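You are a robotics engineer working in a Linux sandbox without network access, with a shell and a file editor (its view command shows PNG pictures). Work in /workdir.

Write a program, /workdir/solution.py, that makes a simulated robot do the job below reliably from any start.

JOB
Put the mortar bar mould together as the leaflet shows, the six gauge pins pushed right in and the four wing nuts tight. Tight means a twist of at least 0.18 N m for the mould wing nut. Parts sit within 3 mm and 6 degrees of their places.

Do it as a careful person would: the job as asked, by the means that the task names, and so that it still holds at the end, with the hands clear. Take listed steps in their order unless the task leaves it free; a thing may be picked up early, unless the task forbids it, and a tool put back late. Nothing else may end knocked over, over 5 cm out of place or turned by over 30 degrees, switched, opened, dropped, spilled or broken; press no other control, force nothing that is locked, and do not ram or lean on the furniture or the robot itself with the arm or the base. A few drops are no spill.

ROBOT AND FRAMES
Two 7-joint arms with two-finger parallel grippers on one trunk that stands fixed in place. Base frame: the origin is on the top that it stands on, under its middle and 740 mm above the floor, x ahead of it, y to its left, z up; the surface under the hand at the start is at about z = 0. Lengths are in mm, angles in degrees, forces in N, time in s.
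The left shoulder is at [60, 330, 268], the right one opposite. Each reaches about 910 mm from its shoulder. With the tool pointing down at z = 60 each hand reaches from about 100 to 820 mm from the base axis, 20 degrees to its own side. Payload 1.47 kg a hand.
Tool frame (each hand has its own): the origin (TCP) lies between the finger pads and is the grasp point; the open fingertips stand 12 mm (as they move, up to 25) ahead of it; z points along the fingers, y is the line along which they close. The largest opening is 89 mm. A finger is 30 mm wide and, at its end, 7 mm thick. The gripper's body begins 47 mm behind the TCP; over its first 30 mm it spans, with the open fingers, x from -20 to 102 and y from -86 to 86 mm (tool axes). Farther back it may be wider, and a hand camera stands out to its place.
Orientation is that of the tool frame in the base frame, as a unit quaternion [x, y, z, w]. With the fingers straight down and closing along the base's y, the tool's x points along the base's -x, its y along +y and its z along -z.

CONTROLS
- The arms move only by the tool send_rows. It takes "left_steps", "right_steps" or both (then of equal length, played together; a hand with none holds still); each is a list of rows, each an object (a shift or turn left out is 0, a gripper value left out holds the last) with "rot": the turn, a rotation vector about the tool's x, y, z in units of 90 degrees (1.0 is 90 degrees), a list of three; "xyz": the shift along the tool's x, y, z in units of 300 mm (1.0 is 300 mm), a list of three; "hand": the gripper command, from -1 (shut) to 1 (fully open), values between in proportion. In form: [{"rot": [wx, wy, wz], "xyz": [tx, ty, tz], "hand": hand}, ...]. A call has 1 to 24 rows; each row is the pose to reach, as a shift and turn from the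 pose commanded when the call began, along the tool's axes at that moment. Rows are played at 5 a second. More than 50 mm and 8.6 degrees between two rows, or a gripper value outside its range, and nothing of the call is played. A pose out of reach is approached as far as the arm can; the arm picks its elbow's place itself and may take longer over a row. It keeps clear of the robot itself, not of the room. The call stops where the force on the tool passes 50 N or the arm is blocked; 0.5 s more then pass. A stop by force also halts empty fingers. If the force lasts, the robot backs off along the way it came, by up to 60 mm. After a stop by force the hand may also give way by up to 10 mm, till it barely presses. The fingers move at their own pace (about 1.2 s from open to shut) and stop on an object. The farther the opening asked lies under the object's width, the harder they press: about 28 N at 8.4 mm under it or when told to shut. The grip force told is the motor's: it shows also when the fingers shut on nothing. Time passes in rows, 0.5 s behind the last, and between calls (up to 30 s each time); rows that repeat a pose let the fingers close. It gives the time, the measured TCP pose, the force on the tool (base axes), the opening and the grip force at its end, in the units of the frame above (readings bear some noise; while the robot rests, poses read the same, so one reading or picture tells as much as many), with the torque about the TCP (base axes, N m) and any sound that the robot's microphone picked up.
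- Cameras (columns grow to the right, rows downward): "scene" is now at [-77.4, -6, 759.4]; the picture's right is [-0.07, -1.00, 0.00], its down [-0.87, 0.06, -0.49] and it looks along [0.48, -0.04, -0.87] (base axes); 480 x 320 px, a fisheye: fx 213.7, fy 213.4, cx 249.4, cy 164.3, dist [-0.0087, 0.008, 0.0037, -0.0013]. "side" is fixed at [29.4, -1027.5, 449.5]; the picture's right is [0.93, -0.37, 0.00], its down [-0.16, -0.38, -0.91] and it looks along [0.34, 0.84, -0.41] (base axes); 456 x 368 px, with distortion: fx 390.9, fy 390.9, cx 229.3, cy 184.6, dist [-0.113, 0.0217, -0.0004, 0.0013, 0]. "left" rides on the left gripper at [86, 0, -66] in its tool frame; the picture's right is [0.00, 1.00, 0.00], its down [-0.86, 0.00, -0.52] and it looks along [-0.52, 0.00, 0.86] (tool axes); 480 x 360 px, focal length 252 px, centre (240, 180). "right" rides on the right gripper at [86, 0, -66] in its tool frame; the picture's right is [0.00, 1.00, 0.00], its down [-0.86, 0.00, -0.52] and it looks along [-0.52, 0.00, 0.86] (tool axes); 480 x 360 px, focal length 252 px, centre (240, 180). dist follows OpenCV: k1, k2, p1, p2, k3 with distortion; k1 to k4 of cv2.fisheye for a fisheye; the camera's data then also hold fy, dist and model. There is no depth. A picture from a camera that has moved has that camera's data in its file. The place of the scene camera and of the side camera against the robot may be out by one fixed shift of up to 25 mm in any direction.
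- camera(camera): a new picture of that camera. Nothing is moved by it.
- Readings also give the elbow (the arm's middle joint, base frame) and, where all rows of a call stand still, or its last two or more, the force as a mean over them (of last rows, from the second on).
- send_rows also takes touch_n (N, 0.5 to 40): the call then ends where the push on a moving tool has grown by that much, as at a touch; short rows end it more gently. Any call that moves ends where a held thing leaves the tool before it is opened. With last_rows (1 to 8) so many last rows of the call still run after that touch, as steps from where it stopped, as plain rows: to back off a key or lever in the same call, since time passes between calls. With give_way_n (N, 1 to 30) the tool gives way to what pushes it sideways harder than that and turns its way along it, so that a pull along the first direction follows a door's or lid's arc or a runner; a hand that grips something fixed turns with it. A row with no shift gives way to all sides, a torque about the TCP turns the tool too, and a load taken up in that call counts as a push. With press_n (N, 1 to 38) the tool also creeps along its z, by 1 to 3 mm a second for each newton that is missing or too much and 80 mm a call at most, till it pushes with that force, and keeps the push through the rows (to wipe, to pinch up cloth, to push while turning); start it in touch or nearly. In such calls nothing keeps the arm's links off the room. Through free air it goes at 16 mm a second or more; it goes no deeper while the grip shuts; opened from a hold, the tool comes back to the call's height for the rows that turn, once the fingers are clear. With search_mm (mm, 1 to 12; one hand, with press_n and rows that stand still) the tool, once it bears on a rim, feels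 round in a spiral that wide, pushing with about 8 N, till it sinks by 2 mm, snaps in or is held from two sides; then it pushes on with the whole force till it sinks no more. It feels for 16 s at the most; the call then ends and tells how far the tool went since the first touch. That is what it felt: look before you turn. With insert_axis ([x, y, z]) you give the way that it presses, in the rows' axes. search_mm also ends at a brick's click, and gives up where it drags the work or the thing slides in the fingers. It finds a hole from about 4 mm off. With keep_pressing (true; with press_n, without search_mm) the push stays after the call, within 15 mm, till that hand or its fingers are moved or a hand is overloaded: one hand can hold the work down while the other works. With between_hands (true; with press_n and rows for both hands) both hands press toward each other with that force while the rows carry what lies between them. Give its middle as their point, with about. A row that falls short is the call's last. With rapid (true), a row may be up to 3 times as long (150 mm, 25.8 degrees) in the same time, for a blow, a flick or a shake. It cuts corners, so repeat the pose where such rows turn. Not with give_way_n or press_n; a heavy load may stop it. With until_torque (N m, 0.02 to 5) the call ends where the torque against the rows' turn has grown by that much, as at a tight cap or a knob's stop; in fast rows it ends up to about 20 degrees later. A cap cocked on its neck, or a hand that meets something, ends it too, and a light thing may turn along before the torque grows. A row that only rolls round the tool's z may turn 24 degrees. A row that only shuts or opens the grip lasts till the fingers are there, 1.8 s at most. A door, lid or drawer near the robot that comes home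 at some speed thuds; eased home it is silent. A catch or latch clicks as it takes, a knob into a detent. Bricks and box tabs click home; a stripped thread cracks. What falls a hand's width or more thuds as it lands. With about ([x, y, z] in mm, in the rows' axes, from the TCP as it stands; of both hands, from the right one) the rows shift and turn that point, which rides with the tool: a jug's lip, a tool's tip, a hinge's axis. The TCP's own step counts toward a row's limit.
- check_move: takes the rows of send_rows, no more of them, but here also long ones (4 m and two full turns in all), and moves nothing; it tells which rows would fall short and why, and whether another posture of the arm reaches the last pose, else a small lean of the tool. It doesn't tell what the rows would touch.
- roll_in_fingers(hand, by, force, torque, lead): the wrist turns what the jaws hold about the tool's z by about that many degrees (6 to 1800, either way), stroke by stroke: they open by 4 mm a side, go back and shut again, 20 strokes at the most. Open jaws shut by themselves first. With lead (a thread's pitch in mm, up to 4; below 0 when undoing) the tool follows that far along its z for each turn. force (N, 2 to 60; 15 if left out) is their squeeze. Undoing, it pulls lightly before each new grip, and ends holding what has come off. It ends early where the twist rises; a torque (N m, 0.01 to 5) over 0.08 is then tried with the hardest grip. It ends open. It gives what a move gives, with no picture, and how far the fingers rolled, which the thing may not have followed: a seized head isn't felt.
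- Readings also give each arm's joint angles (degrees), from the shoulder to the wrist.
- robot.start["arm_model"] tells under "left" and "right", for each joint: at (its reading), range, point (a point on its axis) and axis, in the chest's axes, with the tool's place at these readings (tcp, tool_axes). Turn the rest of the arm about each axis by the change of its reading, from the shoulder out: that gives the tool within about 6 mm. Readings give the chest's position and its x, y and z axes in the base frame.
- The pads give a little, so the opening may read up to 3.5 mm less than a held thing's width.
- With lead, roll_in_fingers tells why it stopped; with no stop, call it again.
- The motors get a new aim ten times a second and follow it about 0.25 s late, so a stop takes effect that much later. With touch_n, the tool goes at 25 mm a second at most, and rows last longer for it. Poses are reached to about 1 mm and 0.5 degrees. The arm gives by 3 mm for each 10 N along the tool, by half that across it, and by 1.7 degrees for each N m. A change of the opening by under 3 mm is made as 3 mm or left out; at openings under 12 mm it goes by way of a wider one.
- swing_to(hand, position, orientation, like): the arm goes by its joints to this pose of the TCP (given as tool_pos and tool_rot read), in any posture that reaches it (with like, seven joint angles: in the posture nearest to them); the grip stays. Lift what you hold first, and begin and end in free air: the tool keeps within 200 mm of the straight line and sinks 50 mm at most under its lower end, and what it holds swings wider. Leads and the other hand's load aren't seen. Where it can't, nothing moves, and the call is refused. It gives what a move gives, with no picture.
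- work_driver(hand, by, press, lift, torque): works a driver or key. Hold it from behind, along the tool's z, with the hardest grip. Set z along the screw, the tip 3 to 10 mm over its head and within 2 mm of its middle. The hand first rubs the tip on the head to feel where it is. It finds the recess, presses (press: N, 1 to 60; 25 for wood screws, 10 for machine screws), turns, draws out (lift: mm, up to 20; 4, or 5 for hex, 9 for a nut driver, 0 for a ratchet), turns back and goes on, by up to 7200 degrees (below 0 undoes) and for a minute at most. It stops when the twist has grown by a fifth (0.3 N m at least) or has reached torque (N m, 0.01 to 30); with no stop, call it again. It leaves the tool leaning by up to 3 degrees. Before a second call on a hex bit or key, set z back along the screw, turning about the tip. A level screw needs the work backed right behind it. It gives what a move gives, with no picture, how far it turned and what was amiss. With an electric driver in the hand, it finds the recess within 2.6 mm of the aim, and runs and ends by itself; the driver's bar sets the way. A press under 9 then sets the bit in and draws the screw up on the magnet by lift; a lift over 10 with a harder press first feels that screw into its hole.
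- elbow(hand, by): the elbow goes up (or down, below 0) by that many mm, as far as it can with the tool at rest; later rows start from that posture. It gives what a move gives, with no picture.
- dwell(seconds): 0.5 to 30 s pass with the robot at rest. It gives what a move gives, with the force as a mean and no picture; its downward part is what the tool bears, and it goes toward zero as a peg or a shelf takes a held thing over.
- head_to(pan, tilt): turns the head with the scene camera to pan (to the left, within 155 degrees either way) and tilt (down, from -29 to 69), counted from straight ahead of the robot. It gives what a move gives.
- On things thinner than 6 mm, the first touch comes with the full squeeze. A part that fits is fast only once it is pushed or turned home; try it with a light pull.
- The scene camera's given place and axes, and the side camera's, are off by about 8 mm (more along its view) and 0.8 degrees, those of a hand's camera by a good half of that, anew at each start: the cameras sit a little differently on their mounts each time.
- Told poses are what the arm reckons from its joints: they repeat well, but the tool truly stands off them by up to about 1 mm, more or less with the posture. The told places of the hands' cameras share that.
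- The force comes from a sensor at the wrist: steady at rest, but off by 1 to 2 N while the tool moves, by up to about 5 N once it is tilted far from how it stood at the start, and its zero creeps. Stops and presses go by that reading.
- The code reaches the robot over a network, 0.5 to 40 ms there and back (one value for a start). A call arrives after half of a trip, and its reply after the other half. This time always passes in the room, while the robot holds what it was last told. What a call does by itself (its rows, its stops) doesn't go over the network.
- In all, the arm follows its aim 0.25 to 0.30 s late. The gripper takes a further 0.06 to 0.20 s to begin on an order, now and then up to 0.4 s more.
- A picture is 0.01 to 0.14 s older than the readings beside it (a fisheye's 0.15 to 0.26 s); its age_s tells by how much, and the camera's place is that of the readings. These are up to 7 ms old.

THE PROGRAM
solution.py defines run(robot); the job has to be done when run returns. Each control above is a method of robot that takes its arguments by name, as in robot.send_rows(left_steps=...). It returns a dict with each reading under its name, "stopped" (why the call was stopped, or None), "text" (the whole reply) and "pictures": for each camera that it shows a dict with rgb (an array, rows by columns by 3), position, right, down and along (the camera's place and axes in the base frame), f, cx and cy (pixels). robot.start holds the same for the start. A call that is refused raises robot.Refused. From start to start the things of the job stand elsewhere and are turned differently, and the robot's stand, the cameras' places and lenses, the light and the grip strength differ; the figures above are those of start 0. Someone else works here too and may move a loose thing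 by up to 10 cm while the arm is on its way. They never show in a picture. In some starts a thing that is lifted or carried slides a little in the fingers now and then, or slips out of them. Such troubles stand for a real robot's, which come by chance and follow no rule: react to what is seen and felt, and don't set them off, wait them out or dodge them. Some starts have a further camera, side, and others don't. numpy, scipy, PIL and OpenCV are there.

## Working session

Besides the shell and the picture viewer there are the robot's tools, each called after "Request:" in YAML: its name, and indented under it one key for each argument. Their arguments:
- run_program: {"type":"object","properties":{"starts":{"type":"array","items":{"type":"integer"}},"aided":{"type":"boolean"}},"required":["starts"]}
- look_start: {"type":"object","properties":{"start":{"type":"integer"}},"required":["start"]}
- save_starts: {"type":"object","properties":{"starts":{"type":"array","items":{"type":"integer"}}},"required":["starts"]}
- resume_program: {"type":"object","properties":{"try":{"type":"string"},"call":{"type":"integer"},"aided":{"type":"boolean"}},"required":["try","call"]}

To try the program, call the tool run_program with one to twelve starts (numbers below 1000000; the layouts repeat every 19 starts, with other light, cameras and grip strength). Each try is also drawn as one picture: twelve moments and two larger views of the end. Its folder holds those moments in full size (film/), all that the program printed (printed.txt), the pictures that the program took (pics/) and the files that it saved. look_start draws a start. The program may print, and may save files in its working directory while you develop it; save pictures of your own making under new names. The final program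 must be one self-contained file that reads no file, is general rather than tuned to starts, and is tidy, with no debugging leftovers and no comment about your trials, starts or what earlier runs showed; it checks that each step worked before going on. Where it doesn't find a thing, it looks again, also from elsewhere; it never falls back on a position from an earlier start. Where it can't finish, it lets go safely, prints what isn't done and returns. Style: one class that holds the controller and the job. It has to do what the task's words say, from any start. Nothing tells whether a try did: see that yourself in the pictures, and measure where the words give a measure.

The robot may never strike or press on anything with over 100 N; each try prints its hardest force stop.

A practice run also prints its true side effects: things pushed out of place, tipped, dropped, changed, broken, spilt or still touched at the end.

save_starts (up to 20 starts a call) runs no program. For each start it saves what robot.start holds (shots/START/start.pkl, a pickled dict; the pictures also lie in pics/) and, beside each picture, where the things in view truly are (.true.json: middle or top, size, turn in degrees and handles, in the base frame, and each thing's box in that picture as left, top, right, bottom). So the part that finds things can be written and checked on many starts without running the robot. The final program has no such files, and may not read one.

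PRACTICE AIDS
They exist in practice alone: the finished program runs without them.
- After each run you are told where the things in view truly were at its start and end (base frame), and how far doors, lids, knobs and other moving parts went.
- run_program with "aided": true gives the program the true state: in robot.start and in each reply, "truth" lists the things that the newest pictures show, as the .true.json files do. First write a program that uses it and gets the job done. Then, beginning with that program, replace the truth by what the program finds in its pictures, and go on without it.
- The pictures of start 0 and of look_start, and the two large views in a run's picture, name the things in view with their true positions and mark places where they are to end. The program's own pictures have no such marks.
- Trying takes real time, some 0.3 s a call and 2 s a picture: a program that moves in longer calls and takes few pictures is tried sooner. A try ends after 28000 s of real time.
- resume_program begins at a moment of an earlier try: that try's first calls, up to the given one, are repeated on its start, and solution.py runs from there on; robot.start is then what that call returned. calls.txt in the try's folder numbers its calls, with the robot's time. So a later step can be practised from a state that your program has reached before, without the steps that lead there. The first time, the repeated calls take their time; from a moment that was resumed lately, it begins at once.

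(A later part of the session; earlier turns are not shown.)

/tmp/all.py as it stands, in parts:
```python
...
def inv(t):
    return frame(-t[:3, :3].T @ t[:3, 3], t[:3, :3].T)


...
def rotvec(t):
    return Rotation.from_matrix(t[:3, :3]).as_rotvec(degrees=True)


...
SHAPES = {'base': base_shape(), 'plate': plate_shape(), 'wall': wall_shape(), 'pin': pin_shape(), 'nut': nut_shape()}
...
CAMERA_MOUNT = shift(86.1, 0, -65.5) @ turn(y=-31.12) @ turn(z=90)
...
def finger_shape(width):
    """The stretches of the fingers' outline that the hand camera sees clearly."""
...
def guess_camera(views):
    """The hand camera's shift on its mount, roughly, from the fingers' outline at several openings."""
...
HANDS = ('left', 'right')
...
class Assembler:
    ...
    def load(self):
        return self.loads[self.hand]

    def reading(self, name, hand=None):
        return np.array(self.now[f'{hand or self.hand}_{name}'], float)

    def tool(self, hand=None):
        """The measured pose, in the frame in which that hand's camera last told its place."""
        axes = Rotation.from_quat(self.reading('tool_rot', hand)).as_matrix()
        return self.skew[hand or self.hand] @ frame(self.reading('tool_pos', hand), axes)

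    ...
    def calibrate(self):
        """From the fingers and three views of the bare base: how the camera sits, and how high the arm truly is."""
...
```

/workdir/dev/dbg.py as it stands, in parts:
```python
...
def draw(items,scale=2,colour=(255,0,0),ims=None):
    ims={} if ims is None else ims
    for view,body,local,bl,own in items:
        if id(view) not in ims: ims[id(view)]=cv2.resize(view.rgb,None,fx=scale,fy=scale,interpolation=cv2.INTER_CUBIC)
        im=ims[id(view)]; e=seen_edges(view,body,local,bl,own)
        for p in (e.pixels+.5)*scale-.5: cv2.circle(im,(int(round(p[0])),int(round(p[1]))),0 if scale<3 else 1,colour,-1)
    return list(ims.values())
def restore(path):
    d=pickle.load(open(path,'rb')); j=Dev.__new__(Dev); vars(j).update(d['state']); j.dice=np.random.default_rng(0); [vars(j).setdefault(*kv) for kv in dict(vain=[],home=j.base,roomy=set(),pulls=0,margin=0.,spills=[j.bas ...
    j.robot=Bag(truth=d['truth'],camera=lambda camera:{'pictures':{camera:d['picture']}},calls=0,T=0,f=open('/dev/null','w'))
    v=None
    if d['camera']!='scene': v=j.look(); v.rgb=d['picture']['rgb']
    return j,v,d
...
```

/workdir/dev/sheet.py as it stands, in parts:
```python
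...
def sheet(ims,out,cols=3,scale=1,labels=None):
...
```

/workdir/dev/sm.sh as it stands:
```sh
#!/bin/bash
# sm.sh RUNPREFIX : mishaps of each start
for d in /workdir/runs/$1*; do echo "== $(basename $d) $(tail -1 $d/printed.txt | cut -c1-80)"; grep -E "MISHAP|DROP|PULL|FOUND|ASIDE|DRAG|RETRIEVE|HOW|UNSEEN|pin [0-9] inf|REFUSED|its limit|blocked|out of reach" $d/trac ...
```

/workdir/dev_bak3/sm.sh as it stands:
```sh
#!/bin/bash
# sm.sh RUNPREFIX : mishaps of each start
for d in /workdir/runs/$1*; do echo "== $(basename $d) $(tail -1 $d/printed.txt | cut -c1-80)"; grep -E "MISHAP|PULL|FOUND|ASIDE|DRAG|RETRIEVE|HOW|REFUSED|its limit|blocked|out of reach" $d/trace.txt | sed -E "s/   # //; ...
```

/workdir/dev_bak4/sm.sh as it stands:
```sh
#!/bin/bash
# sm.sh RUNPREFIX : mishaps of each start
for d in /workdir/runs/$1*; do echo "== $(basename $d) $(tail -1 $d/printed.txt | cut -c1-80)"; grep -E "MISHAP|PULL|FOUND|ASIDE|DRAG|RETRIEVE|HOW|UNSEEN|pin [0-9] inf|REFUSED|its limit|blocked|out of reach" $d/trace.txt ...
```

```bash
cd /workdir/dev; for s in 59 61 62 67; do echo == $s; N=300 W=120 ./sm.sh 048_start$s | awk '/nut/{p=1} p' | head -42; done
```

```text
== 59
== 048_start59 Not done: 2 x nut not fitted, 4 x nut not tight
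1 DROP pin above [399. -90. 123.] [290 t=515.9]
1 MISHAP FORCED drop of pin) [fit_next, dropping]
1 MISHAP the pin is not clear to see) [pick_up, grasp]
1 MISHAP the pin is not where it was) [grasp, locate]
1 RETRIEVE pin odd [ 345. -108. 19.] 0 [405 t=707.9]
1 HOW [ 343. -108. 20.] 202 left 0 0 [361. -99. 38.] -77 (push, [-54.0, -12.0]) 2.5 [410 t=715.1]
1 RETRIEVE pin pin [ 77. -455. 7.] 0 [424 t=751.5]
1 HOW [ 75. -444. 8.] 234 right -35 30.0 [ 79. -446. 30.] -77 pinch 6.0 [430 t=761.2]
1 ASIDE odd True 1 [440 t=788.0]
1 MISHAP the pin is not where it was) [grasp, locate]
1 RETRIEVE pin odd [ 291. -120. 19.] 0 [455 t=821.2]
1 HOW [ 286. -120. 20.] 208 left 0 24.0 [ 286. -116. 38.] -77 pinch 3.5 [459 t=827.1]
1 ASIDE odd True 1 [467 t=852.7]
1 DROP pin over [ 232. -122. 133.] [487 t=890.3]
1 MISHAP FORCED drop of pin) [fit_next, dropping]
1 RETRIEVE pin odd [ 341. -101. 19.] 0 [515 t=934.5]
1 HOW [ 337. -101. 20.] 197 left 0 30.0 [ 341. -105. 38.] -77 pinch 3.9 [519 t=939.7]
1 ASIDE odd True 1 [529 t=967.8]
1 ASIDE lying nut False 1 [605 t=1095.5]
1 DROP nut line [365. 46. 134.] [629 t=1143.1]
1 MISHAP FORCED drop of nut) [fit_next, dropping]
1 MISHAP something is in the way of the nut) [pick_up, grasp]
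1 ASIDE lying nut False 1 [652 t=1171.3]
1 ASIDE lying nut False 1 [692 t=1242.1]
1 ASIDE lying nut False 1 [715 t=1280.4]
1 DROP nut above [366. 46. 185.] [735 t=1321.1]
1 MISHAP FORCED drop of nut) [fit_next, dropping]
1 ASIDE lying nut False 1 [756 t=1348.8]
1 MISHAP the nut did not go onto its stud) [deliver, start_nut]
1 ASIDE nut True 2 [804 t=1446.7]
1 MISHAP the nut did not go onto its stud) [deliver, start_nut]
1 ASIDE nut True 2 [851 t=1548.7]
1 MISHAP the nut did not go onto its stud) [deliver, start_nut]
1 ASIDE nut True 2 [898 t=1645.9]
1 MISHAP the nut did not go onto its stud) [deliver, start_nut]
1 ASIDE nut True 2 [945 t=1745.1]
1 MISHAP the nut did not go onto its stud) [deliver, start_nut]
1 ASIDE nut True 2 [992 t=1838.3]
1 MISHAP the nut did not go onto its stud) [deliver, start_nut]
1 ASIDE nut True 2 [1039 t=1931.5]
1 MISHAP the nut did not go onto its stud) [deliver, start_nut]
== 61
== 048_start61 Not done: 2 x nut not fitted, 4 x nut not tight
1 MISHAP the wall did not go in) [deliver, lower_bar]
1 MISHAP the pin is not clear to see) [pick_up, grasp]
1 DROP pin near [213. -32. 138.] [452 t=827.1]
1 MISHAP FORCED drop of pin) [fit_next, dropping]
1 MISHAP the pin is not where it was) [grasp, locate]
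1 RETRIEVE pin odd [ 262. -115. 19.] 0 [482 t=878.0]
1 HOW [ 257. -116. 20.] 211 right 0 24.0 [ 257. -115. 38.] 17 pinch 4.3 [486 t=883.1]
1 ASIDE odd True 1 [494 t=909.1]
1 MISHAP the pin is not where it was) [grasp, locate]
1 DROP pin above [ 370. -146. 124.] [515 t=950.5]
1 MISHAP FORCED drop of pin) [fit_next, dropping]
1 RETRIEVE pin odd [352. -41. 19.] 0 [519 t=954.5]
1 HOW [347. -42. 20.] 198 left 0 36.0 [341. -48. 38.] 17 pinch 4.9 [522 t=957.4]
1 ASIDE odd True 1 [536 t=992.7]
1 MISHAP the pin is not where it was) [grasp, locate]
1 ASIDE lying nut False 1 [617 t=1136.7]
1 ASIDE lying nut False 1 [663 t=1219.2]
1 DROP nut above [ 457. -116. 186.] [683 t=1260.9]
1 MISHAP FORCED drop of nut) [fit_next, dropping]
1 ASIDE lying nut False 1 [704 t=1289.0]
1 MISHAP the nut did not go onto its stud) [deliver, start_nut]
1 ASIDE nut True 2 [753 t=1395.0]
1 MISHAP the nut did not go onto its stud) [deliver, start_nut]
1 ASIDE nut True 2 [800 t=1497.3]
1 MISHAP the nut did not go onto its stud) [deliver, start_nut]
1 ASIDE nut True 2 [847 t=1599.3]
1 MISHAP the nut did not go onto its stud) [deliver, start_nut]
1 ASIDE nut True 2 [894 t=1707.4]
1 MISHAP the nut did not go onto its stud) [deliver, start_nut]
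1 ASIDE nut True 2 [942 t=1813.5]
1 MISHAP the nut is not where it was) [grasp, locate]
1 ASIDE lying nut False 1 [968 t=1856.8]
1 MISHAP the nut did not go onto its stud) [deliver, start_nut]
1 ASIDE nut True 2 [1016 t=1963.4]
1 MISHAP the nut did not go onto its stud) [deliver, start_nut]
1 ASIDE nut True 2 [1063 t=2072.3]
1 MISHAP the nut did not go onto its stud) [deliver, start_nut]
1 ASIDE nut True 2 [1111 t=2175.8]
1 MISHAP the nut did not go onto its stud) [deliver, start_nut]
1 ASIDE nut True 2 [1159 t=2282.5]
1 MISHAP the nut is not where it was) [grasp, locate]
== 62
== 048_start62 Not done: 2 x nut not fitted, 4 x nut not tight
1 PULL left 3 [58. 4. 0.] [32. 16.] -13 0 [55 t=84.4]
1 FOUND [317.3 259.1] 6.1 err[ 0.3 -0.9 -33.1] yaw0.1 tilt0 [95 t=158.7]
1 PULL left 3 [ 12. -16. 0.] [ 3. -10.] -5 0 [95 t=158.7]
1 FOUND [322.1 250.6] 1.9 err[ 0.1 -0.4 -32.9] yaw-0.1 tilt0 [117 t=213.8]
1 DROP pin over [392. 215. 133.] [376 t=690.2]
1 MISHAP FORCED drop of pin) [fit_next, dropping]
1 DROP pin near [280. 308. 139.] [472 t=850.5]
1 MISHAP FORCED drop of pin) [fit_next, dropping]
1 RETRIEVE pin odd [294. 313. 19.] 0 [476 t=854.5]
1 HOW [291. 312. 20.] 205 right 0 0 [264. 301. 43.] -49 (push, [30.0, 1.0]) 5.5 [479 t=858.4]
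1 RETRIEVE pin odd [311. 313. 19.] 0 [491 t=894.1]
1 HOW [307. 313. 20.] 206 right 0 30.0 [305. 302. 38.] 92 pinch 5.0 [494 t=897.6]
1 ASIDE odd True 1 [504 t=925.9]
1 RETRIEVE pin odd [372. 202. 19.] 0 [534 t=992.6]
1 HOW [367. 203. 20.] 200 left 0 24.0 [365. 202. 38.] 92 pinch 4.5 [538 t=997.0]
1 ASIDE odd True 1 [551 t=1029.5]
1 MISHAP the pin is not where it was) [grasp, locate]
1 ASIDE lying nut False 1 [611 t=1142.7]
1 DROP nut near [271. 161. 200.] [632 t=1187.0]
1 MISHAP FORCED drop of nut) [fit_next, dropping]
1 ASIDE lying nut False 1 [655 t=1217.4]
1 ASIDE lying nut False 1 [704 t=1307.9]
1 ASIDE lying nut False 1 [750 t=1390.9]
1 752 swing_to REFUSED it found no way there; nothing moved [ 90. 43. -22. 91. -26. 102. 144.] [317. -9. 129.]
1 DROP nut above [404. 346. 186.] [773 t=1431.5]
1 MISHAP FORCED drop of nut) [fit_next, dropping]
1 MISHAP the nut is not where it was) [grasp, locate]
1 ASIDE lying nut True 1 [793 t=1458.7]
1 ASIDE lying nut False 1 [819 t=1508.3]
1 MISHAP the nut did not go onto its stud) [deliver, start_nut]
1 ASIDE nut True 2 [870 t=1611.2]
1 MISHAP the nut did not go onto its stud) [deliver, start_nut]
1 ASIDE nut True 2 [918 t=1705.7]
1 MISHAP the nut did not go onto its stud) [deliver, start_nut]
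1 ASIDE nut True 2 [966 t=1801.5]
1 MISHAP the nut did not go onto its stud) [deliver, start_nut]
1 ASIDE nut True 2 [1014 t=1902.8]
1 MISHAP the nut did not go onto its stud) [deliver, start_nut]
1 ASIDE nut True 2 [1062 t=1996.6]
1 MISHAP the nut did not go onto its stud) [deliver, start_nut]
1 ASIDE nut True 2 [1110 t=2093.9]
== 67
== 048_start67 Not done: 3 x nut not fitted, 4 x nut not tight
1 PULL left 2 [ 23. -31. 0.] [ 27. -27.] -2 0 [55 t=82.1]
1 FOUND [311.3 231.8] 6.3 err[ -1.7 0.8 -33. ] yaw0.3 tilt0 [89 t=151.9]
1 ASIDE plate False 1 [137 t=235.6]
1 MISHAP the pin is not clear to see) [pick_up, grasp]
1 DROP pin above [401. 242. 123.] [373 t=642.1]
1 MISHAP FORCED drop of pin) [fit_next, dropping]
1 MISHAP the pin is not where it was) [grasp, locate]
1 ASIDE pin False 1 [470 t=797.8]
1 DROP pin near [268. 258. 138.] [495 t=842.8]
1 MISHAP FORCED drop of pin) [fit_next, dropping]
1 RETRIEVE pin odd [313. 219. 19.] 0 [499 t=846.8]
1 HOW [308. 219. 20.] 225 right 0 0 [325. 232. 38.] 96 (push, [-30.0, -3.0]) 2.9 [502 t=849.9]
1 RETRIEVE pin odd [268. 281. 19.] 0 [514 t=880.3]
1 HOW [265. 279. 20.] 228 right 0 30.0 [268. 276. 38.] -84 pinch 4.7 [517 t=882.6]
1 ASIDE odd True 1 [526 t=911.2]
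1 MISHAP the pin is not where it was) [grasp, locate]
1 RETRIEVE pin odd [281. 214. 19.] 0 [558 t=974.8]
1 HOW [277. 215. 20.] 217 right 0 0 [301. 230. 43.] 130 (push, [-30.0, -3.0]) 3.7 [562 t=979.1]
1 RETRIEVE pin odd [249. 212. 19.] 0 [574 t=1009.5]
1 MISHAP the fallen part cannot be got at) [plan_retrieval, plan_retrieval]
1 RETRIEVE pin odd [249. 210. 19.] 0 [580 t=1020.6]
1 MISHAP the fallen part cannot be got at) [plan_retrieval, plan_retrieval]
1 RETRIEVE pin odd [249. 211. 19.] 0 [586 t=1031.7]
1 MISHAP the fallen part cannot be got at) [plan_retrieval, plan_retrieval]
1 RETRIEVE pin odd [249. 211. 19.] 0 [592 t=1044.4]
1 MISHAP the fallen part cannot be got at) [plan_retrieval, plan_retrieval]
1 RETRIEVE pin odd [249. 211. 19.] 0 [598 t=1056.7]
1 MISHAP the fallen part cannot be got at) [plan_retrieval, plan_retrieval]
1 RETRIEVE pin odd [249. 211. 19.] 0 [604 t=1067.6]
1 MISHAP the fallen part cannot be got at) [plan_retrieval, plan_retrieval]
1 RETRIEVE pin odd [249. 211. 19.] 0 [610 t=1078.2]
1 MISHAP the fallen part cannot be got at) [plan_retrieval, plan_retrieval]
1 RETRIEVE pin odd [249. 211. 19.] 0 [616 t=1091.2]
1 MISHAP the fallen part cannot be got at) [plan_retrieval, plan_retrieval]
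1 RETRIEVE pin odd [249. 211. 19.] 0 [622 t=1101.8]
1 MISHAP the fallen part cannot be got at) [plan_retrieval, plan_retrieval]
1 RETRIEVE pin odd [250. 211. 19.] 0 [628 t=1112.0]
1 MISHAP the fallen part cannot be got at) [plan_retrieval, plan_retrieval]
1 RETRIEVE pin odd [249. 211. 19.] 0 [634 t=1123.5]
1 MISHAP the fallen part cannot be got at) [plan_retrieval, plan_retrieval]
1 RETRIEVE pin odd [249. 211. 19.] 0 [640 t=1134.3]
```

```bash
cd /workdir/dev; grep -E "# mould|MISHAP|camera|PICK|STEP" /workdir/runs/048_start68/trace.txt | sed -E "s/ +/ /g" | cut -c1-150 | head -60; cat v.py; sed -n 1,12p i_see.py
```

```text
7 camera scene v001 ['persist', 'get_bearings', 'head_view']
10 camera scene v002 ['persist', 'get_bearings', 'head_view']
13 camera right v003 ['ready_hand', 'calibrate', 'look_at']
17 camera right v004 ['ready_hand', 'calibrate', 'look_at']
21 camera right v005 ['ready_hand', 'calibrate', 'look_at']
25 camera left v006 ['ready_hand', 'calibrate', 'look_at']
29 camera left v007 ['ready_hand', 'calibrate', 'look_at']
33 camera left v008 ['ready_hand', 'calibrate', 'look_at']
37 camera left v009 ['persist', 'read_leaflet', 'look_at']
39 camera left v010 ['survey', 'persist', 'search']
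41 camera left v011 ['survey', 'persist', 'search']
43 camera left v012 ['survey', 'persist', 'search']
49 camera right v013 ['survey', 'persist', 'search']
51 camera right v014 ['survey', 'persist', 'search']
54 camera right v015 ['survey', 'persist', 'search']
56 camera right v016 ['survey', 'persist', 'search']
 # STEP make_room ('plate',) None 84.6
 # PICK right plate [ 534. -289. 20.] -12 36 True 1.9
59 camera right v017 ['pick_up', 'grasp', 'locate']
62 camera right v018 ['pick_up', 'pick_up', 'grasp']
67 camera right v019 ['fit_next', 'pick_up', 'pick_up']
70 camera right v020 ['fit_next', 'dropping', 'deliver']
 # mould 0.66 237 [-1.15 -1.98 -0. 0.68 0. 0. 0. 0. 0. 0. ] err[ -2.1 -0.9 -32.3] yaw-0.5 tilt0
75 camera right v021 ['sink_bar', 'level_bar', 'level_bar']
 # MISHAP RuntimeError('the plate did not go in') ['fit_next', 'dropping', 'deliver', 'lower_bar']
79 camera right v022 ['fit_next', 'dropping', 'deliver']
 # mould 0.62 234 [ 0.11 -0.77 -0.3 0.61 0. 0. 0. 0. 0. 0. ] err[ -2.7 -1.4 -32.4] yaw-0.8 tilt0
84 camera right v023 ['sink_bar', 'level_bar', 'level_bar']
87 camera right v024 ['sink_bar', 'level_bar', 'level_bar']
91 camera right v025 ['sink_bar', 'level_bar', 'level_bar']
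94 camera right v026 ['sink_bar', 'level_bar', 'level_bar']
97 camera right v027 ['sink_bar', 'level_bar', 'level_bar']
100 camera right v028 ['sink_bar', 'level_bar', 'level_bar']
104 camera right v029 ['sink_bar', 'level_bar', 'level_bar']
 # STEP fit_next ('plate',) True 182.2
 # PICK right plate [291. -13. 20.] 0 24 True 3.5
110 camera right v030 ['pick_up', 'grasp', 'locate']
113 camera right v031 ['pick_up', 'pick_up', 'grasp']
118 camera right v032 ['fit_next', 'pick_up', 'pick_up']
121 camera right v033 ['fit_next', 'dropping', 'deliver']
 # mould 0.51 656 [ 0.41 3.44 -0.42 0.27 -0.17 -0.16 0.03 0. 0. 0. ] err[ 0.4 0.1 -32.7] yaw-1.2 tilt0
 # MISHAP RuntimeError('the base is not where it was') ['fit_next', 'dropping', 'deliver', 'sight_mould']
125 camera right v034 ['find_mould', 'find_mould', 'look_at']
127 camera right v035 ['fit_next', 'dropping', 'deliver']
 # mould 0.70 652 [ 0.05 2.68 -0.36 -0.05 -0.26 -0.27 -0.08 0. 0. 0. ] err[ 2.2 1.6 -33. ] yaw-1.0 tilt0
132 camera right v036 ['sink_bar', 'level_bar', 'level_bar']
135 camera right v037 ['sink_bar', 'level_bar', 'level_bar']
138 camera right v038 ['sink_bar', 'level_bar', 'level_bar']
141 camera right v039 ['sink_bar', 'level_bar', 'level_bar']
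144 camera right v040 ['sink_bar', 'level_bar', 'level_bar']
147 camera right v041 ['sink_bar', 'level_bar', 'level_bar']
 # STEP fit_next ('plate',) True 258.5
 # STEP make_room ('wall',) None 258.5
 # PICK right wall [ 630. -438. 20.] -12 36 True 0.7
153 camera right v042 ['pick_up', 'grasp', 'locate']
156 camera right v043 ['pick_up', 'pick_up', 'grasp']
161 camera right v044 ['fit_next', 'pick_up', 'pick_up']
164 camera right v045 ['fit_next', 'dropping', 'deliver']
 # mould 0.49 717 [-2.42 -2.13 -0.13 0.59 -0.12 -0.33 -0.05 0.05 0.02 -0. ] err[ -0.9 2.4 -32.4] yaw-1.1 tilt0
 # MISHAP RuntimeError('the base is not where it was') ['fit_next', 'dropping', 'deliver', 'sight_mould']
"python3 v.py run n n n : pictures with model overlay"
from dbg import *
run=sys.argv[1]; ims=[]; scale=int(os.environ.get('Z',1))
for n in sys.argv[2:]:
    j,v,d=restore(f'/workdir/runs/{run}/v{int(n):03d}.pkl'); C=inv(v.camera)
    if os.environ.get('RAW'): ims.append(cv2.resize(v.rgb,None,fx=scale,fy=scale,interpolation=cv2.INTER_CUBIC)); continue
    try:
        if j.load: j.sight_load(v)
    except RuntimeError as m: print(m)
    r=j.fit_mould(v,j.base); print(n,d['where'],'mould',round(r.score,2),r.count)
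    if r.score>.5: j.base,j.plates=r.base,r.plates
    I={}
    things=[(k,j.seat(k,i)) for k in('wall','pin') for i in j.fitted[k]]+[('plate',j.base@j.plates[i]) for i in j.fitted['plate']]
    bl=[p for k,t in things for p in placed_solids(SHAPES[k],C@t)]
    draw([(v,SHAPES['base'],C@j.base,bl,False)]+[(v,SHAPES[k],C@t,[],False) for k,t in things if k=='plate'],scale,(255,0,0),I)
    draw([(v,SHAPES[p.kind],C@p.pose,[],False) for p in j.loose],scale,(0,0,255),I)
    if j.load: draw([(v,SHAPES[j.load.kind],C@v.tool@j.load.grip,[],False)],scale,(255,255,0),I)
    ims+=list(I.values())
sheet(ims,'/workdir/pics/s.png',min(len(ims),3 if scale==1 else 2),1)

    # ------------------------------------------------------------ seeing the mould and the load

    def fit_mould(self, view, pose, reaches=(6, 4, 3, 2, 1.5)):
        """Fit the base near a pose, with its walls, and its end plates with their play on the studs."""
        level = shift(z=-pose[2, 3]) @ pose
        start = inv(view.camera) @ level
        things = [(SHAPES[part.kind], inv(view.camera) @ part.pose) for part in self.loose]
        things += [(SHAPES['pin'], start @ PLACES['pin'][i]) for i in self.fitted['pin']]
        others = [planes for thing in things for planes in placed_solids(*thing)]
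        others += [prism_solid(ngon(19, 8), 0, 28, start @ PLACES['nut'][i]) for i in self.fitted['nut']]
```

```bash
cd /workdir/dev; Z=2 python3 v.py 048_start68 45 33; python3 - <<'E'
from dbg import *
j,v,d=restore('/workdir/runs/048_start68/v045.pkl')
for h in HANDS: print(h,j.mounts[h][:3,3],rotvec(j.mounts[h]),j.offsets[h][:3,3])
print(j.reading('joint angles'),j.reading('tool_pos'), v.tool[:3,3])
E
grep -E "# mould" /workdir/runs/048_start68/trace.txt | cut -c1-140 | awk '{print $3}' | tr '\n' ' '
```

```text
45 ['fit_next', 'dropping', 'deliver'] mould 0.49 717
33 ['fit_next', 'dropping', 'deliver'] mould 0.51 656
left [-2.21 -2.83  4.24] [ 0.17 -0.41  0.26] [0.   0.   0.42]
right [  0.71  -2.01 -10.87] [ 0.02 -0.4  -0.03] [0.  0.  6.3]
[ 11.9   5.5   2.4 129.1  13.8  50.2  60.9] [ 474.8 -189.4  120. ] [ 472.45 -185.94  121.51]
0.66 0.62 0.51 0.70 0.49 0.45 0.49 0.54 0.43 0.44 0.50 0.48 0.42 0.43 0.45 0.44 0.52 0.50 0.44 0.55 0.46 0.35 0.53 0.43 0.44 0.50 0.52 0.45 0.50 0.45 0.44 0.45 0.46 0.45 
```

View /workdir/pics/s.png

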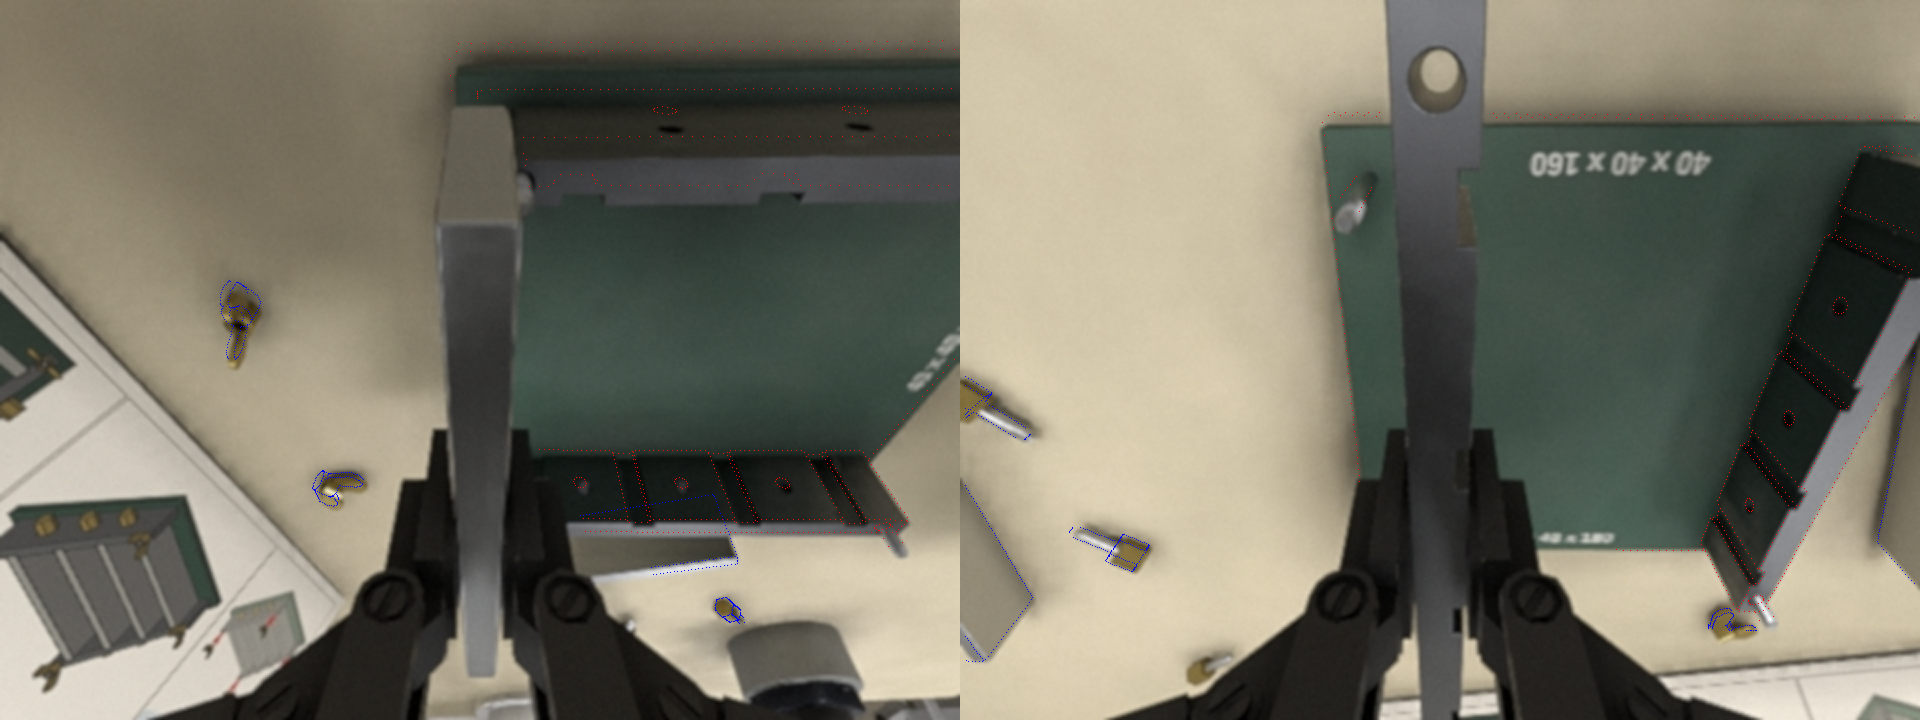

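```bash
cd /workdir/dev; cat dbg.py | head -50; grep -n "def guess_camera" -A22 f_find.py; python3 - <<'E'
from dbg import *
import glob
for r in sorted(glob.glob('/workdir/runs/04[4-8]_*')):
    try: s=pickle.load(open(r+'/v012.pkl','rb'))['state']
    except Exception: continue
    print(r[14:],*[f"{s['mounts'][h][:3,3].round(1)} {s['offsets'][h][2,3]:.1f}" for h in HANDS])
E
```

```text
import pickle,sys,glob,os,time,json
sys.path.insert(0,'/workdir/dev')
from sheet import sheet
SRC=''.join(open(f).read() for f in sorted(glob.glob('/workdir/dev/[a-i]_*.py'))+['/workdir/dev/z_dev.py']); open('/tmp/all.py','w').write(SRC)
exec(compile(SRC,'/tmp/all.py','exec'))
np.set_printoptions(precision=2,suppress=True,linewidth=200)
S=lambda s:pickle.load(open(f'/workdir/shots/{s}/start.pkl','rb'))
def draw(items,scale=2,colour=(255,0,0),ims=None):
    ims={} if ims is None else ims
    for view,body,local,bl,own in items:
        if id(view) not in ims: ims[id(view)]=cv2.resize(view.rgb,None,fx=scale,fy=scale,interpolation=cv2.INTER_CUBIC)
        im=ims[id(view)]; e=seen_edges(view,body,local,bl,own)
        for p in (e.pixels+.5)*scale-.5: cv2.circle(im,(int(round(p[0])),int(round(p[1]))),0 if scale<3 else 1,colour,-1)
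    return list(ims.values())
def restore(path):
    d=pickle.load(open(path,'rb')); j=Dev.__new__(Dev); vars(j).update(d['state']); j.dice=np.random.default_rng(0); [vars(j).setdefault(*kv) for kv in dict(vain=[],home=j.base,roomy=set(),pulls=0,margin=0.,spills=[j.base[:3,3]] if j.base is not None else [],barren=[],hunts=0,tints={h:(.3,5.) for h in HANDS}).items()]; [vars(p).setdefault("odd",bool(getattr(p,"floor",0))) for p in j.loose]
    j.robot=Bag(truth=d['truth'],camera=lambda camera:{'pictures':{camera:d['picture']}},calls=0,T=0,f=open('/dev/null','w'))
    v=None
    if d['camera']!='scene': v=j.look(); v.rgb=d['picture']['rgb']
    return j,v,d
def shots(run,word=''):
    out=[]
    for p in sorted(glob.glob(f'/workdir/runs/{run}/v*.pkl')):
        if word in ' '.join(pickle.load(open(p,'rb'))['where']): out.append(p)
    return out
def layout(s):
    "all true things of a layout"
    T={}
    for f in glob.glob(f'/workdir/shots/{s%19}/pics/*.true.json'):
        for t in json.load(open(f))['things']: T[tuple(t['centre'])]=t
    return list(T.values())
129:def guess_camera(views):
130-    """The hand camera's shift on its mount, roughly, from the fingers' outline at several openings."""
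131-    offsets = np.array(list(itertools.product(np.arange(-18, 19, 1.5), np.arange(-18, 19, 1.5), range(-15, 16, 3))))
132-    locals_ = np.repeat(inv(CAMERA_MOUNT)[None], len(offsets), axis=0)
133-    locals_[:, :3, 3] -= offsets
134-    total = 0
135-    for view in views:
136-        body = finger_shape(view.width)
137-        evidence, pixels = edge_scores(view, body.points[::3], body.tangents[::3], locals_, 1.8)
138-        pads = [(x, s * (view.width / 2 + 3), fingertip(view.width) - z) for s in (1, -1)
139-                for x, z in ((15, 5), (15, 15), (0, 4), (-11, 5), (-11, 20))]
140-        light = sample(view.light, project(view, carry_all(locals_, pads), np.eye(4)))
141-        total += evidence.mean(axis=1) - 0.3 * light.mean(axis=1)
142-    return shift(*offsets[total.argmax()])
143-
144-
145-def fit_level(view, body, pose, pivot, blockers, spread, reaches, lean=np.eye(4)):
146-    """Fit a thing that rests on something level: shift, turn, a little height, and maybe a roll about its own z."""
147-    blockers = [planes @ view.camera for planes in blockers]
148-
149-    def place(x):
150-        return shift(*pivot) @ flat(*x[:4]) @ shift(*-pivot) @ pose
151-
044_start10 [-2.2 -3.2  2.7] 0.6 [-4.7 -4.6 -1.3] 0.5
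045_start19 [ 3.4  4.9 -8.4] 1.1 [ 1.   3.3 -0.1] 0.1
045_start20 [-0.8  5.7  3.3] 0.5 [-2.5  3.1  1.2] -0.3
045_start21 [-0.6 -2.6 -0.4] 0.7 [ 6.7 -2.1  0.2] 1.7
045_start22 [ 4.3 -0.4 -1.6] -0.6 [-0.2  4.2  2.4] 0.6
045_start28 [ 3.1  4.3 -3.8] 0.7 [ 3.  -1.7  1.7] 0.4
045_start33 [ 1.2 -4.   0.1] 0.9 [ 1.  -1.5 -0.9] 0.5
045_start34 [ 0.7 -0.   6.3] 0.8 [1.9 1.6 0.2] 0.9
045_start35 [-2.3  2.5 -3.1] 0.6 [-4.9 -0.1  4.5] 0.5
045_start36 [-0.1  0.9 -0.6] 0.3 [ 1.  -3.5 -4.3] 0.3
045_start37 [-2.9  4.1  3.4] 0.3 [ 0.4 -0.5  4.7] 0.7
046_start38 [-4.2  0.3  1.8] 0.1 [ 0.8  5.4 -0.9] 0.7
046_start40 [-2.7 -2.3 -8. ] 0.5 [0.8 0.7 0.7] 1.2
046_start41 [-1.2  1.4  4.5] 0.5 [-2.9 -4.6 -2.7] 0.8
046_start44 [ 3.2  0.9 -3.8] 0.5 [-4.7 -5.4 -1.8] 0.8
046_start45 [-0.4  1.7  0.5] 0.3 [-1.4 -3.   5.5] 0.8
046_start52 [ 1.9  5.2 -6.3] 0.8 [-1.  -2.1  4.5] 0.8
046_start55 [-1.1 -3.5 -0.8] 1.1 [2.4 6.1 1.9] 0.2
046_start56 [ 2.4 -3.  -6.9] 0.5 [ 5.7  4.  -6.4] -0.1
047_start0 [ 8.4 -5.7  1.8] 0.8 [-1.5 -2.7 -4.5] 2.1
047_start2 [ 2.6 -0.4  6.2] 0.2 [-2.3  3.1 -4.4] 0.3
047_start3 [-2.7  0.1  2. ] 0.3 [1.6 0.4 6.8] 0.2
047_start7 [-1.7 -0.2 -1. ] 0.6 [-2.7  1.3 -7.4] 0.5
048_start57 [ 2.2 -0.9 -5.6] -0.2 [-3.  -2.8 -1.7] 0.5
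048_start58 [2.8 0.1 3.4] 1.2 [ -0.3   4.4 -10.3] 0.2
048_start59 [-3.6  3.  -3.7] 0.6 [5.1 5.1 2.6] 0.1
048_start60 [ 0.5  2.3 -6.1] 0.0 [-2.4  3.6 -2. ] -0.3
048_start61 [-1.1  4.   6.3] 1.1 [-1.9 -3.  14.3] 0.1
048_start62 [1.  6.  1.1] 0.9 [-1.6 -3.1 -0.7] 0.0
048_start63 [-2.9 -2.  -0.6] 1.1 [-2.6  3.   8.8] 0.9
048_start64 [-6.9  3.3 -4.8] 0.6 [0.4 1.3 5.2] 0.2
048_start65 [ 5.3  0.5 10.5] 1.0 [-2.4  3.8  1.8] 0.4
048_start66 [ 3.3 -0.4 -3.1] 0.7 [0.9 3.4 3.1] 0.4
048_start67 [-1.5  4.4  9.9] 1.2 [ 4.1 -0.1 -2.2] 0.9
048_start68 [-2.2 -2.8  4.2] 0.4 [  0.7  -2.  -10.9] 6.3
```

```bash
cd /workdir/dev; grep -n "^def fit(" -A45 c_fit.py; cat > t33.py <<'E'
from dbg import *
run=sys.argv[1]; first=int(sys.argv[2])
R=[restore(f'/workdir/runs/{run}/v{n:03d}.pkl') for n in range(first,first+3)]
j=R[-1][0]; views=[r[1] for r in R]; it=iter(views); j.look_at=lambda *a:next(it)
f0=fit
def fit(*a,**k):
    r=f0(*a,**k); print(round(r.score,2),r.count,r.x.round(1)); return r
print(guess_camera(views)[:3,3])
j.calibrate(); print(j.mounts[j.hand][:3,3],j.offsets[j.hand][2,3])
I={}
for v in views:
    v.camera=v.told@j.mounts[j.hand]
    draw([(v,finger_shape(v.width),inv(CAMERA_MOUNT@j.mounts[j.hand]),[],True),(v,SHAPES['base'],inv(j.offsets[j.hand]@v.camera)@j.base,[],False)],2,(255,0,0),I)
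sheet(list(I.values())[:2],'/workdir/pics/s.png',2,1)
E
python3 t33.py 048_start68 3
```

```text
65:def fit(layout, spread, reaches=(6, 4, 3, 2, 1.5)):
66-    """Find the numbers x (near 0, within about spread) that lay shapes onto the edges in pictures.
67-
68-    layout(x) lists (view, shape, its frame as seen from the camera, solids in the way, is it the hand itself).
69-    """
70-    spread = np.asarray(spread, float)
71-    x = np.zeros(len(spread))
72-    for reach in reaches:
73-        items = layout(x)
74-        moved = [layout(x + 0.02 * step) for step in np.eye(len(x))]
75-        jacobian, miss, weight = [], [], []
76-        for i, (view, body, local, blockers, own) in enumerate(items):
77-            edges = seen_edges(view, body, local, blockers, own)
78-            found, contrast = find_edges(view, edges, reach)
79-            columns = [project(view, carry(m[i][2], edges.points), np.eye(4)) - edges.pixels for m in moved]
80-            jacobian.append(np.sum(np.array(columns) * edges.across, axis=2).T / 0.02)
81-            miss.append(found)
82-            weight.append(np.clip((contrast - 1.5) / 6, 0, 1))
83-        jacobian, miss, weight = np.vstack(jacobian), np.concatenate(miss), np.concatenate(weight)
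84-        step = np.zeros(len(x))
85-        for scale in (1.0, 0.6, 0.4, 0.3):
86-            w = weight / (1 + ((miss - jacobian @ step) / (scale * reach)) ** 2) ** 2
87-            normal = jacobian.T @ (jacobian * w[:, None]) + np.diag(1 / spread ** 2)
88-            step = np.linalg.solve(normal, jacobian.T @ (w * miss) - x / spread ** 2)
89-        x = x + step
90-    support = float(np.sum(weight * (np.abs(miss - jacobian @ step) < 0.9)))
91-    return Bag(x=x, count=len(miss), evidence=support - 0.4 * len(miss), score=support / max(len(miss), 10))
92-
[  0.   -1.5 -12. ]
[  0.71  -2.01 -10.87] 6.2959423055916925
```

View /workdir/pics/s.png

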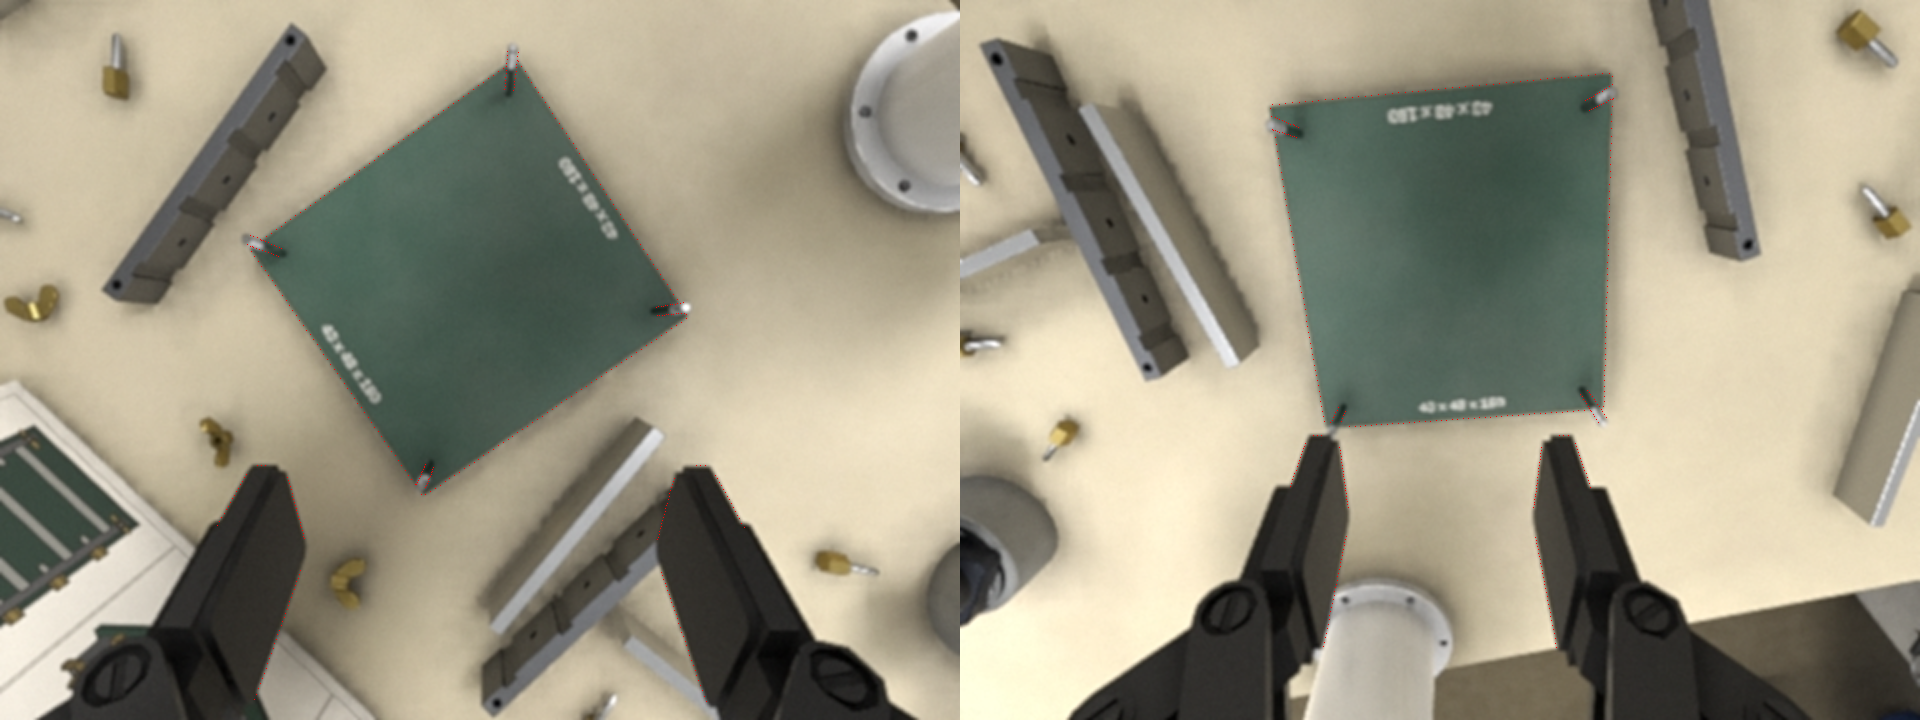

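```bash
cd /workdir/dev; sed -i 's/^print(guess_camera/import dbg; dbg.fit=fit\nprint(guess_camera/' t33.py; python3 t33.py 048_start68 3;  python3 t33.py 048_start68 6; python3 - <<'E'
from dbg import *
for n in (3,4,5,6):
    d=pickle.load(open(f'/workdir/runs/048_start68/v{n:03d}.pkl','rb')); p=d['picture']; s=d['state']; h=d['camera']
    print(h,p['f'],p['cx'],p['cy'],p.get('age_s'),np.array(p['position']),s['now'][h+'_tool_pos'])
E
grep -n "def make_view" -A28 c_fit.py; head -24 /workdir/runs/048_start68/trace.txt | cut -c1-200
```

```text
[  0.   -1.5 -12. ]
0.93 420 [ 0.4 -0.1  1.1  0.2 -0.3 -0.1]
0.43 300 [2.5 2.7 0.1 0.1]
0.47 300 [ 0.5  0.3  0.  -0.9]
0.38 294 [ 1.9  1.6 -0.  -0. ]
0.51 281 [-3.7 -0.7 -0.  -0.2]
0.46 236 [-2.  -3.6 -0.3 -0. ]
0.58 245 [ 3.3 -0.8 -0.1 -0.1]
0.91 1253 [ 0.3 -0.4  0.  -0.2 -0.1  0.1  0.1 -2.  -0.1 -6.2]
[  0.71  -2.01 -10.87] 6.2959423055916925
[-3.  -4.5  3. ]
0.97 402 [ 0.7  1.5  1.3  0.1 -0.4  0.2]
0.24 299 [2.2 0.3 0.9 0. ]
0.93 299 [-0.5  0.1  0.  -0.2]
0.29 300 [ 3.9 -1.4  1.3 -0. ]
0.94 302 [-1.3 -0.1 -0.3 -0.3]
0.28 261 [ 2.  -4.9  0.9 -0.1]
0.94 241 [-1.  -0.5 -0.  -0.4]
0.94 1244 [ 0.1  0.1 -0.1  0.1 -0.   0.   0.3  0.2 -0.  -0.2]
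[-2.21 -2.83  4.24] 0.4166175125080364
right 251.9 240.0 180.0 0.042 [ 362.7 -183.8  332.6] [363.1, -139.4, 240.1]
right 251.9 240.0 180.0 0.014 [ 412.3 -191.8  329. ] [353.3, -225.8, 253.1]
right 251.9 240.0 180.0 0.034 [ 313.2 -191.   329. ] [373.3, -225.6, 252.9]
left 251.9 240.0 180.0 0.044 [ 403.2 -203.4  338.3] [442.3, -180.3, 239.9]
1 swing_to left 0 {} t 2.2 [326.0, 133.3, 642.9] F [-0.2, 0.1, -0.4] T [0.0, -0.05, 0.01] w 88.7 0.1 q [20, 2, 17, 37, 0, 132, -142]   
2 swing_to left 0 {} t 4.8 [376.6, 283.7, 652.1] F [-0.1, 0.0, -0.1] T [0.01, -0.03, 0.01] w 88.7 0.0 q [8, 1, 4, 36, -4, 132, -88]   ('DEV', [-82, -1, 88, -1, -4, 0, 2])
3 swing_to right 0 {} t 7.4 [360.8, -466.2, 643.6] F [0.1, 0.0, 0.1] T [0.0, 0.0, 0.0] w 88.7 0.1 q [-52, 2, 29, 36, 0, 132, 150]   
4 swing_to right 0 {} t 10.9 [376.7, -283.5, 652.0] F [-0.1, 0.0, 0.0] T [0.0, -0.02, 0.0] w 88.7 0.1 q [68, 1, -59, 37, -2, 132, 91]   ('DEV', [-22, -1, 25, 0, -2, 0, 1])
5 head_to right 0 {} t 12.1 [376.7, -283.3, 651.9] F [-0.1, 0.0, 0.2] T [0.0, -0.01, 0.01] w 88.7 0.1 q [68, 1, -59, 37, -2, 132, 91]   
6 dwell right 0 {} t 13.1 [376.7, -283.4, 651.9] F [0.0, -0.1, 0.2] T [0.01, 0.0, 0.01] w 88.7 0.0 q [68, 1, -59, 37, -2, 132, 91]   
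7 camera scene v001 ['persist', 'get_bearings', 'head_view']
8 head_to right 0 {} t 14.5 [376.7, -283.3, 651.9] F [0.0, -0.1, 0.2] T [0.01, 0.0, 0.01] w 88.7 0.1 q [68, 1, -59, 37, -2, 132, 91]   
9 dwell right 0 {} t 15.5 [376.7, -283.4, 651.9] F [-0.1, 0.0, 0.0] T [0.0, 0.0, 0.01] w 88.7 0.1 q [68, 1, -59, 37, -2, 132, 91]   
10 camera scene v002 ['persist', 'get_bearings', 'head_view']
11 swing_to right 0 {} t 20.4 [362.8, -139.3, 239.8] F [0.2, -0.2, 0.2] T [0.03, 0.02, 0.0] w 88.7 0.1 q [48, -7, -2, 122, -20, 85, 141]   
12 send_rows right 1 {} t 21.2 [363.1, -139.4, 240.1] F [0.1, 0.0, 0.3] T [0.02, 0.01, 0.01] w 88.7 0.1 q [47, -7, -2, 122, -20, 85, 141]   
13 camera right v003 ['ready_hand', 'calibrate', 'look_at']
14 send_rows right 1 {} t 22.6 [363.1, -139.4, 240.1] F [0.1, -0.1, 0.1] T [0.02, 0.01, 0.01] w 50.0 0.1 q [47, -7, -2, 122, -20, 85, 141]   
15 swing_to right 0 {} t 26.4 [353.2, -225.9, 252.9] F [0.0, 0.0, 0.0] T [0.0, -0.01, 0.0] w 50.0 0.1 q [18, -43, 0, 152, 3, 59, -14]   
16 send_rows right 1 {} t 27.1 [353.3, -225.8, 253.1] F [-0.1, 0.0, 0.1] T [0.0, -0.01, 0.0] w 50.0 0.0 q [18, -43, 0, 152, 3, 59, -13]   
17 camera right v004 ['ready_hand', 'calibrate', 'look_at']
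18 send_rows right 1 {} t 28.6 [353.4, -225.7, 253.0] F [0.0, -0.2, 0.2] T [0.02, 0.01, 0.0] w 16.0 0.1 q [18, -43, 0, 152, 3, 59, -13]   
19 swing_to right 0 {} t 31.8 [373.6, -225.5, 253.2] F [-0.1, -0.1, 0.2] T [0.02, -0.03, 0.0] w 16.0 0.0 q [14, -21, -1, 132, 8, 77, -140]   
20 send_rows right 1 {} t 32.5 [373.3, -225.6, 252.9] F [0.0, 0.0, 0.1] T [0.0, 0.0, 0.0] w 16.0 0.0 q [14, -21, -1, 133, 8, 77, -139]   
21 camera right v005 ['ready_hand', 'calibrate', 'look_at']
22 swing_to right 0 {} t 35.9 [376.5, -283.1, 646.0] F [0.0, -0.1, 0.1] T [0.0, -0.01, 0.0] w 16.0 0.0 q [98, -10, -63, 42, -21, 132, -77]   ('DEV', [8, -12, 21, 5, -21, 0, 13])
23 swing_to left 0 {} t 37.6 [441.9, -180.0, 239.8] F [0.0, -0.1, -0.1] T [0.01, 0.03, -0.01] w 88.7 0.2 q [42, 42, 2, 57, 25, 89, -108]   
24 send_rows left 1 {} t 38.3 [442.3, -180.3, 239.9] F [0.0, -0.1, 0.0] T [0.0, 0.03, -0.02] w 88.7 0.1 q [42, 42, 3, 57, 25, 89, -109]   
```

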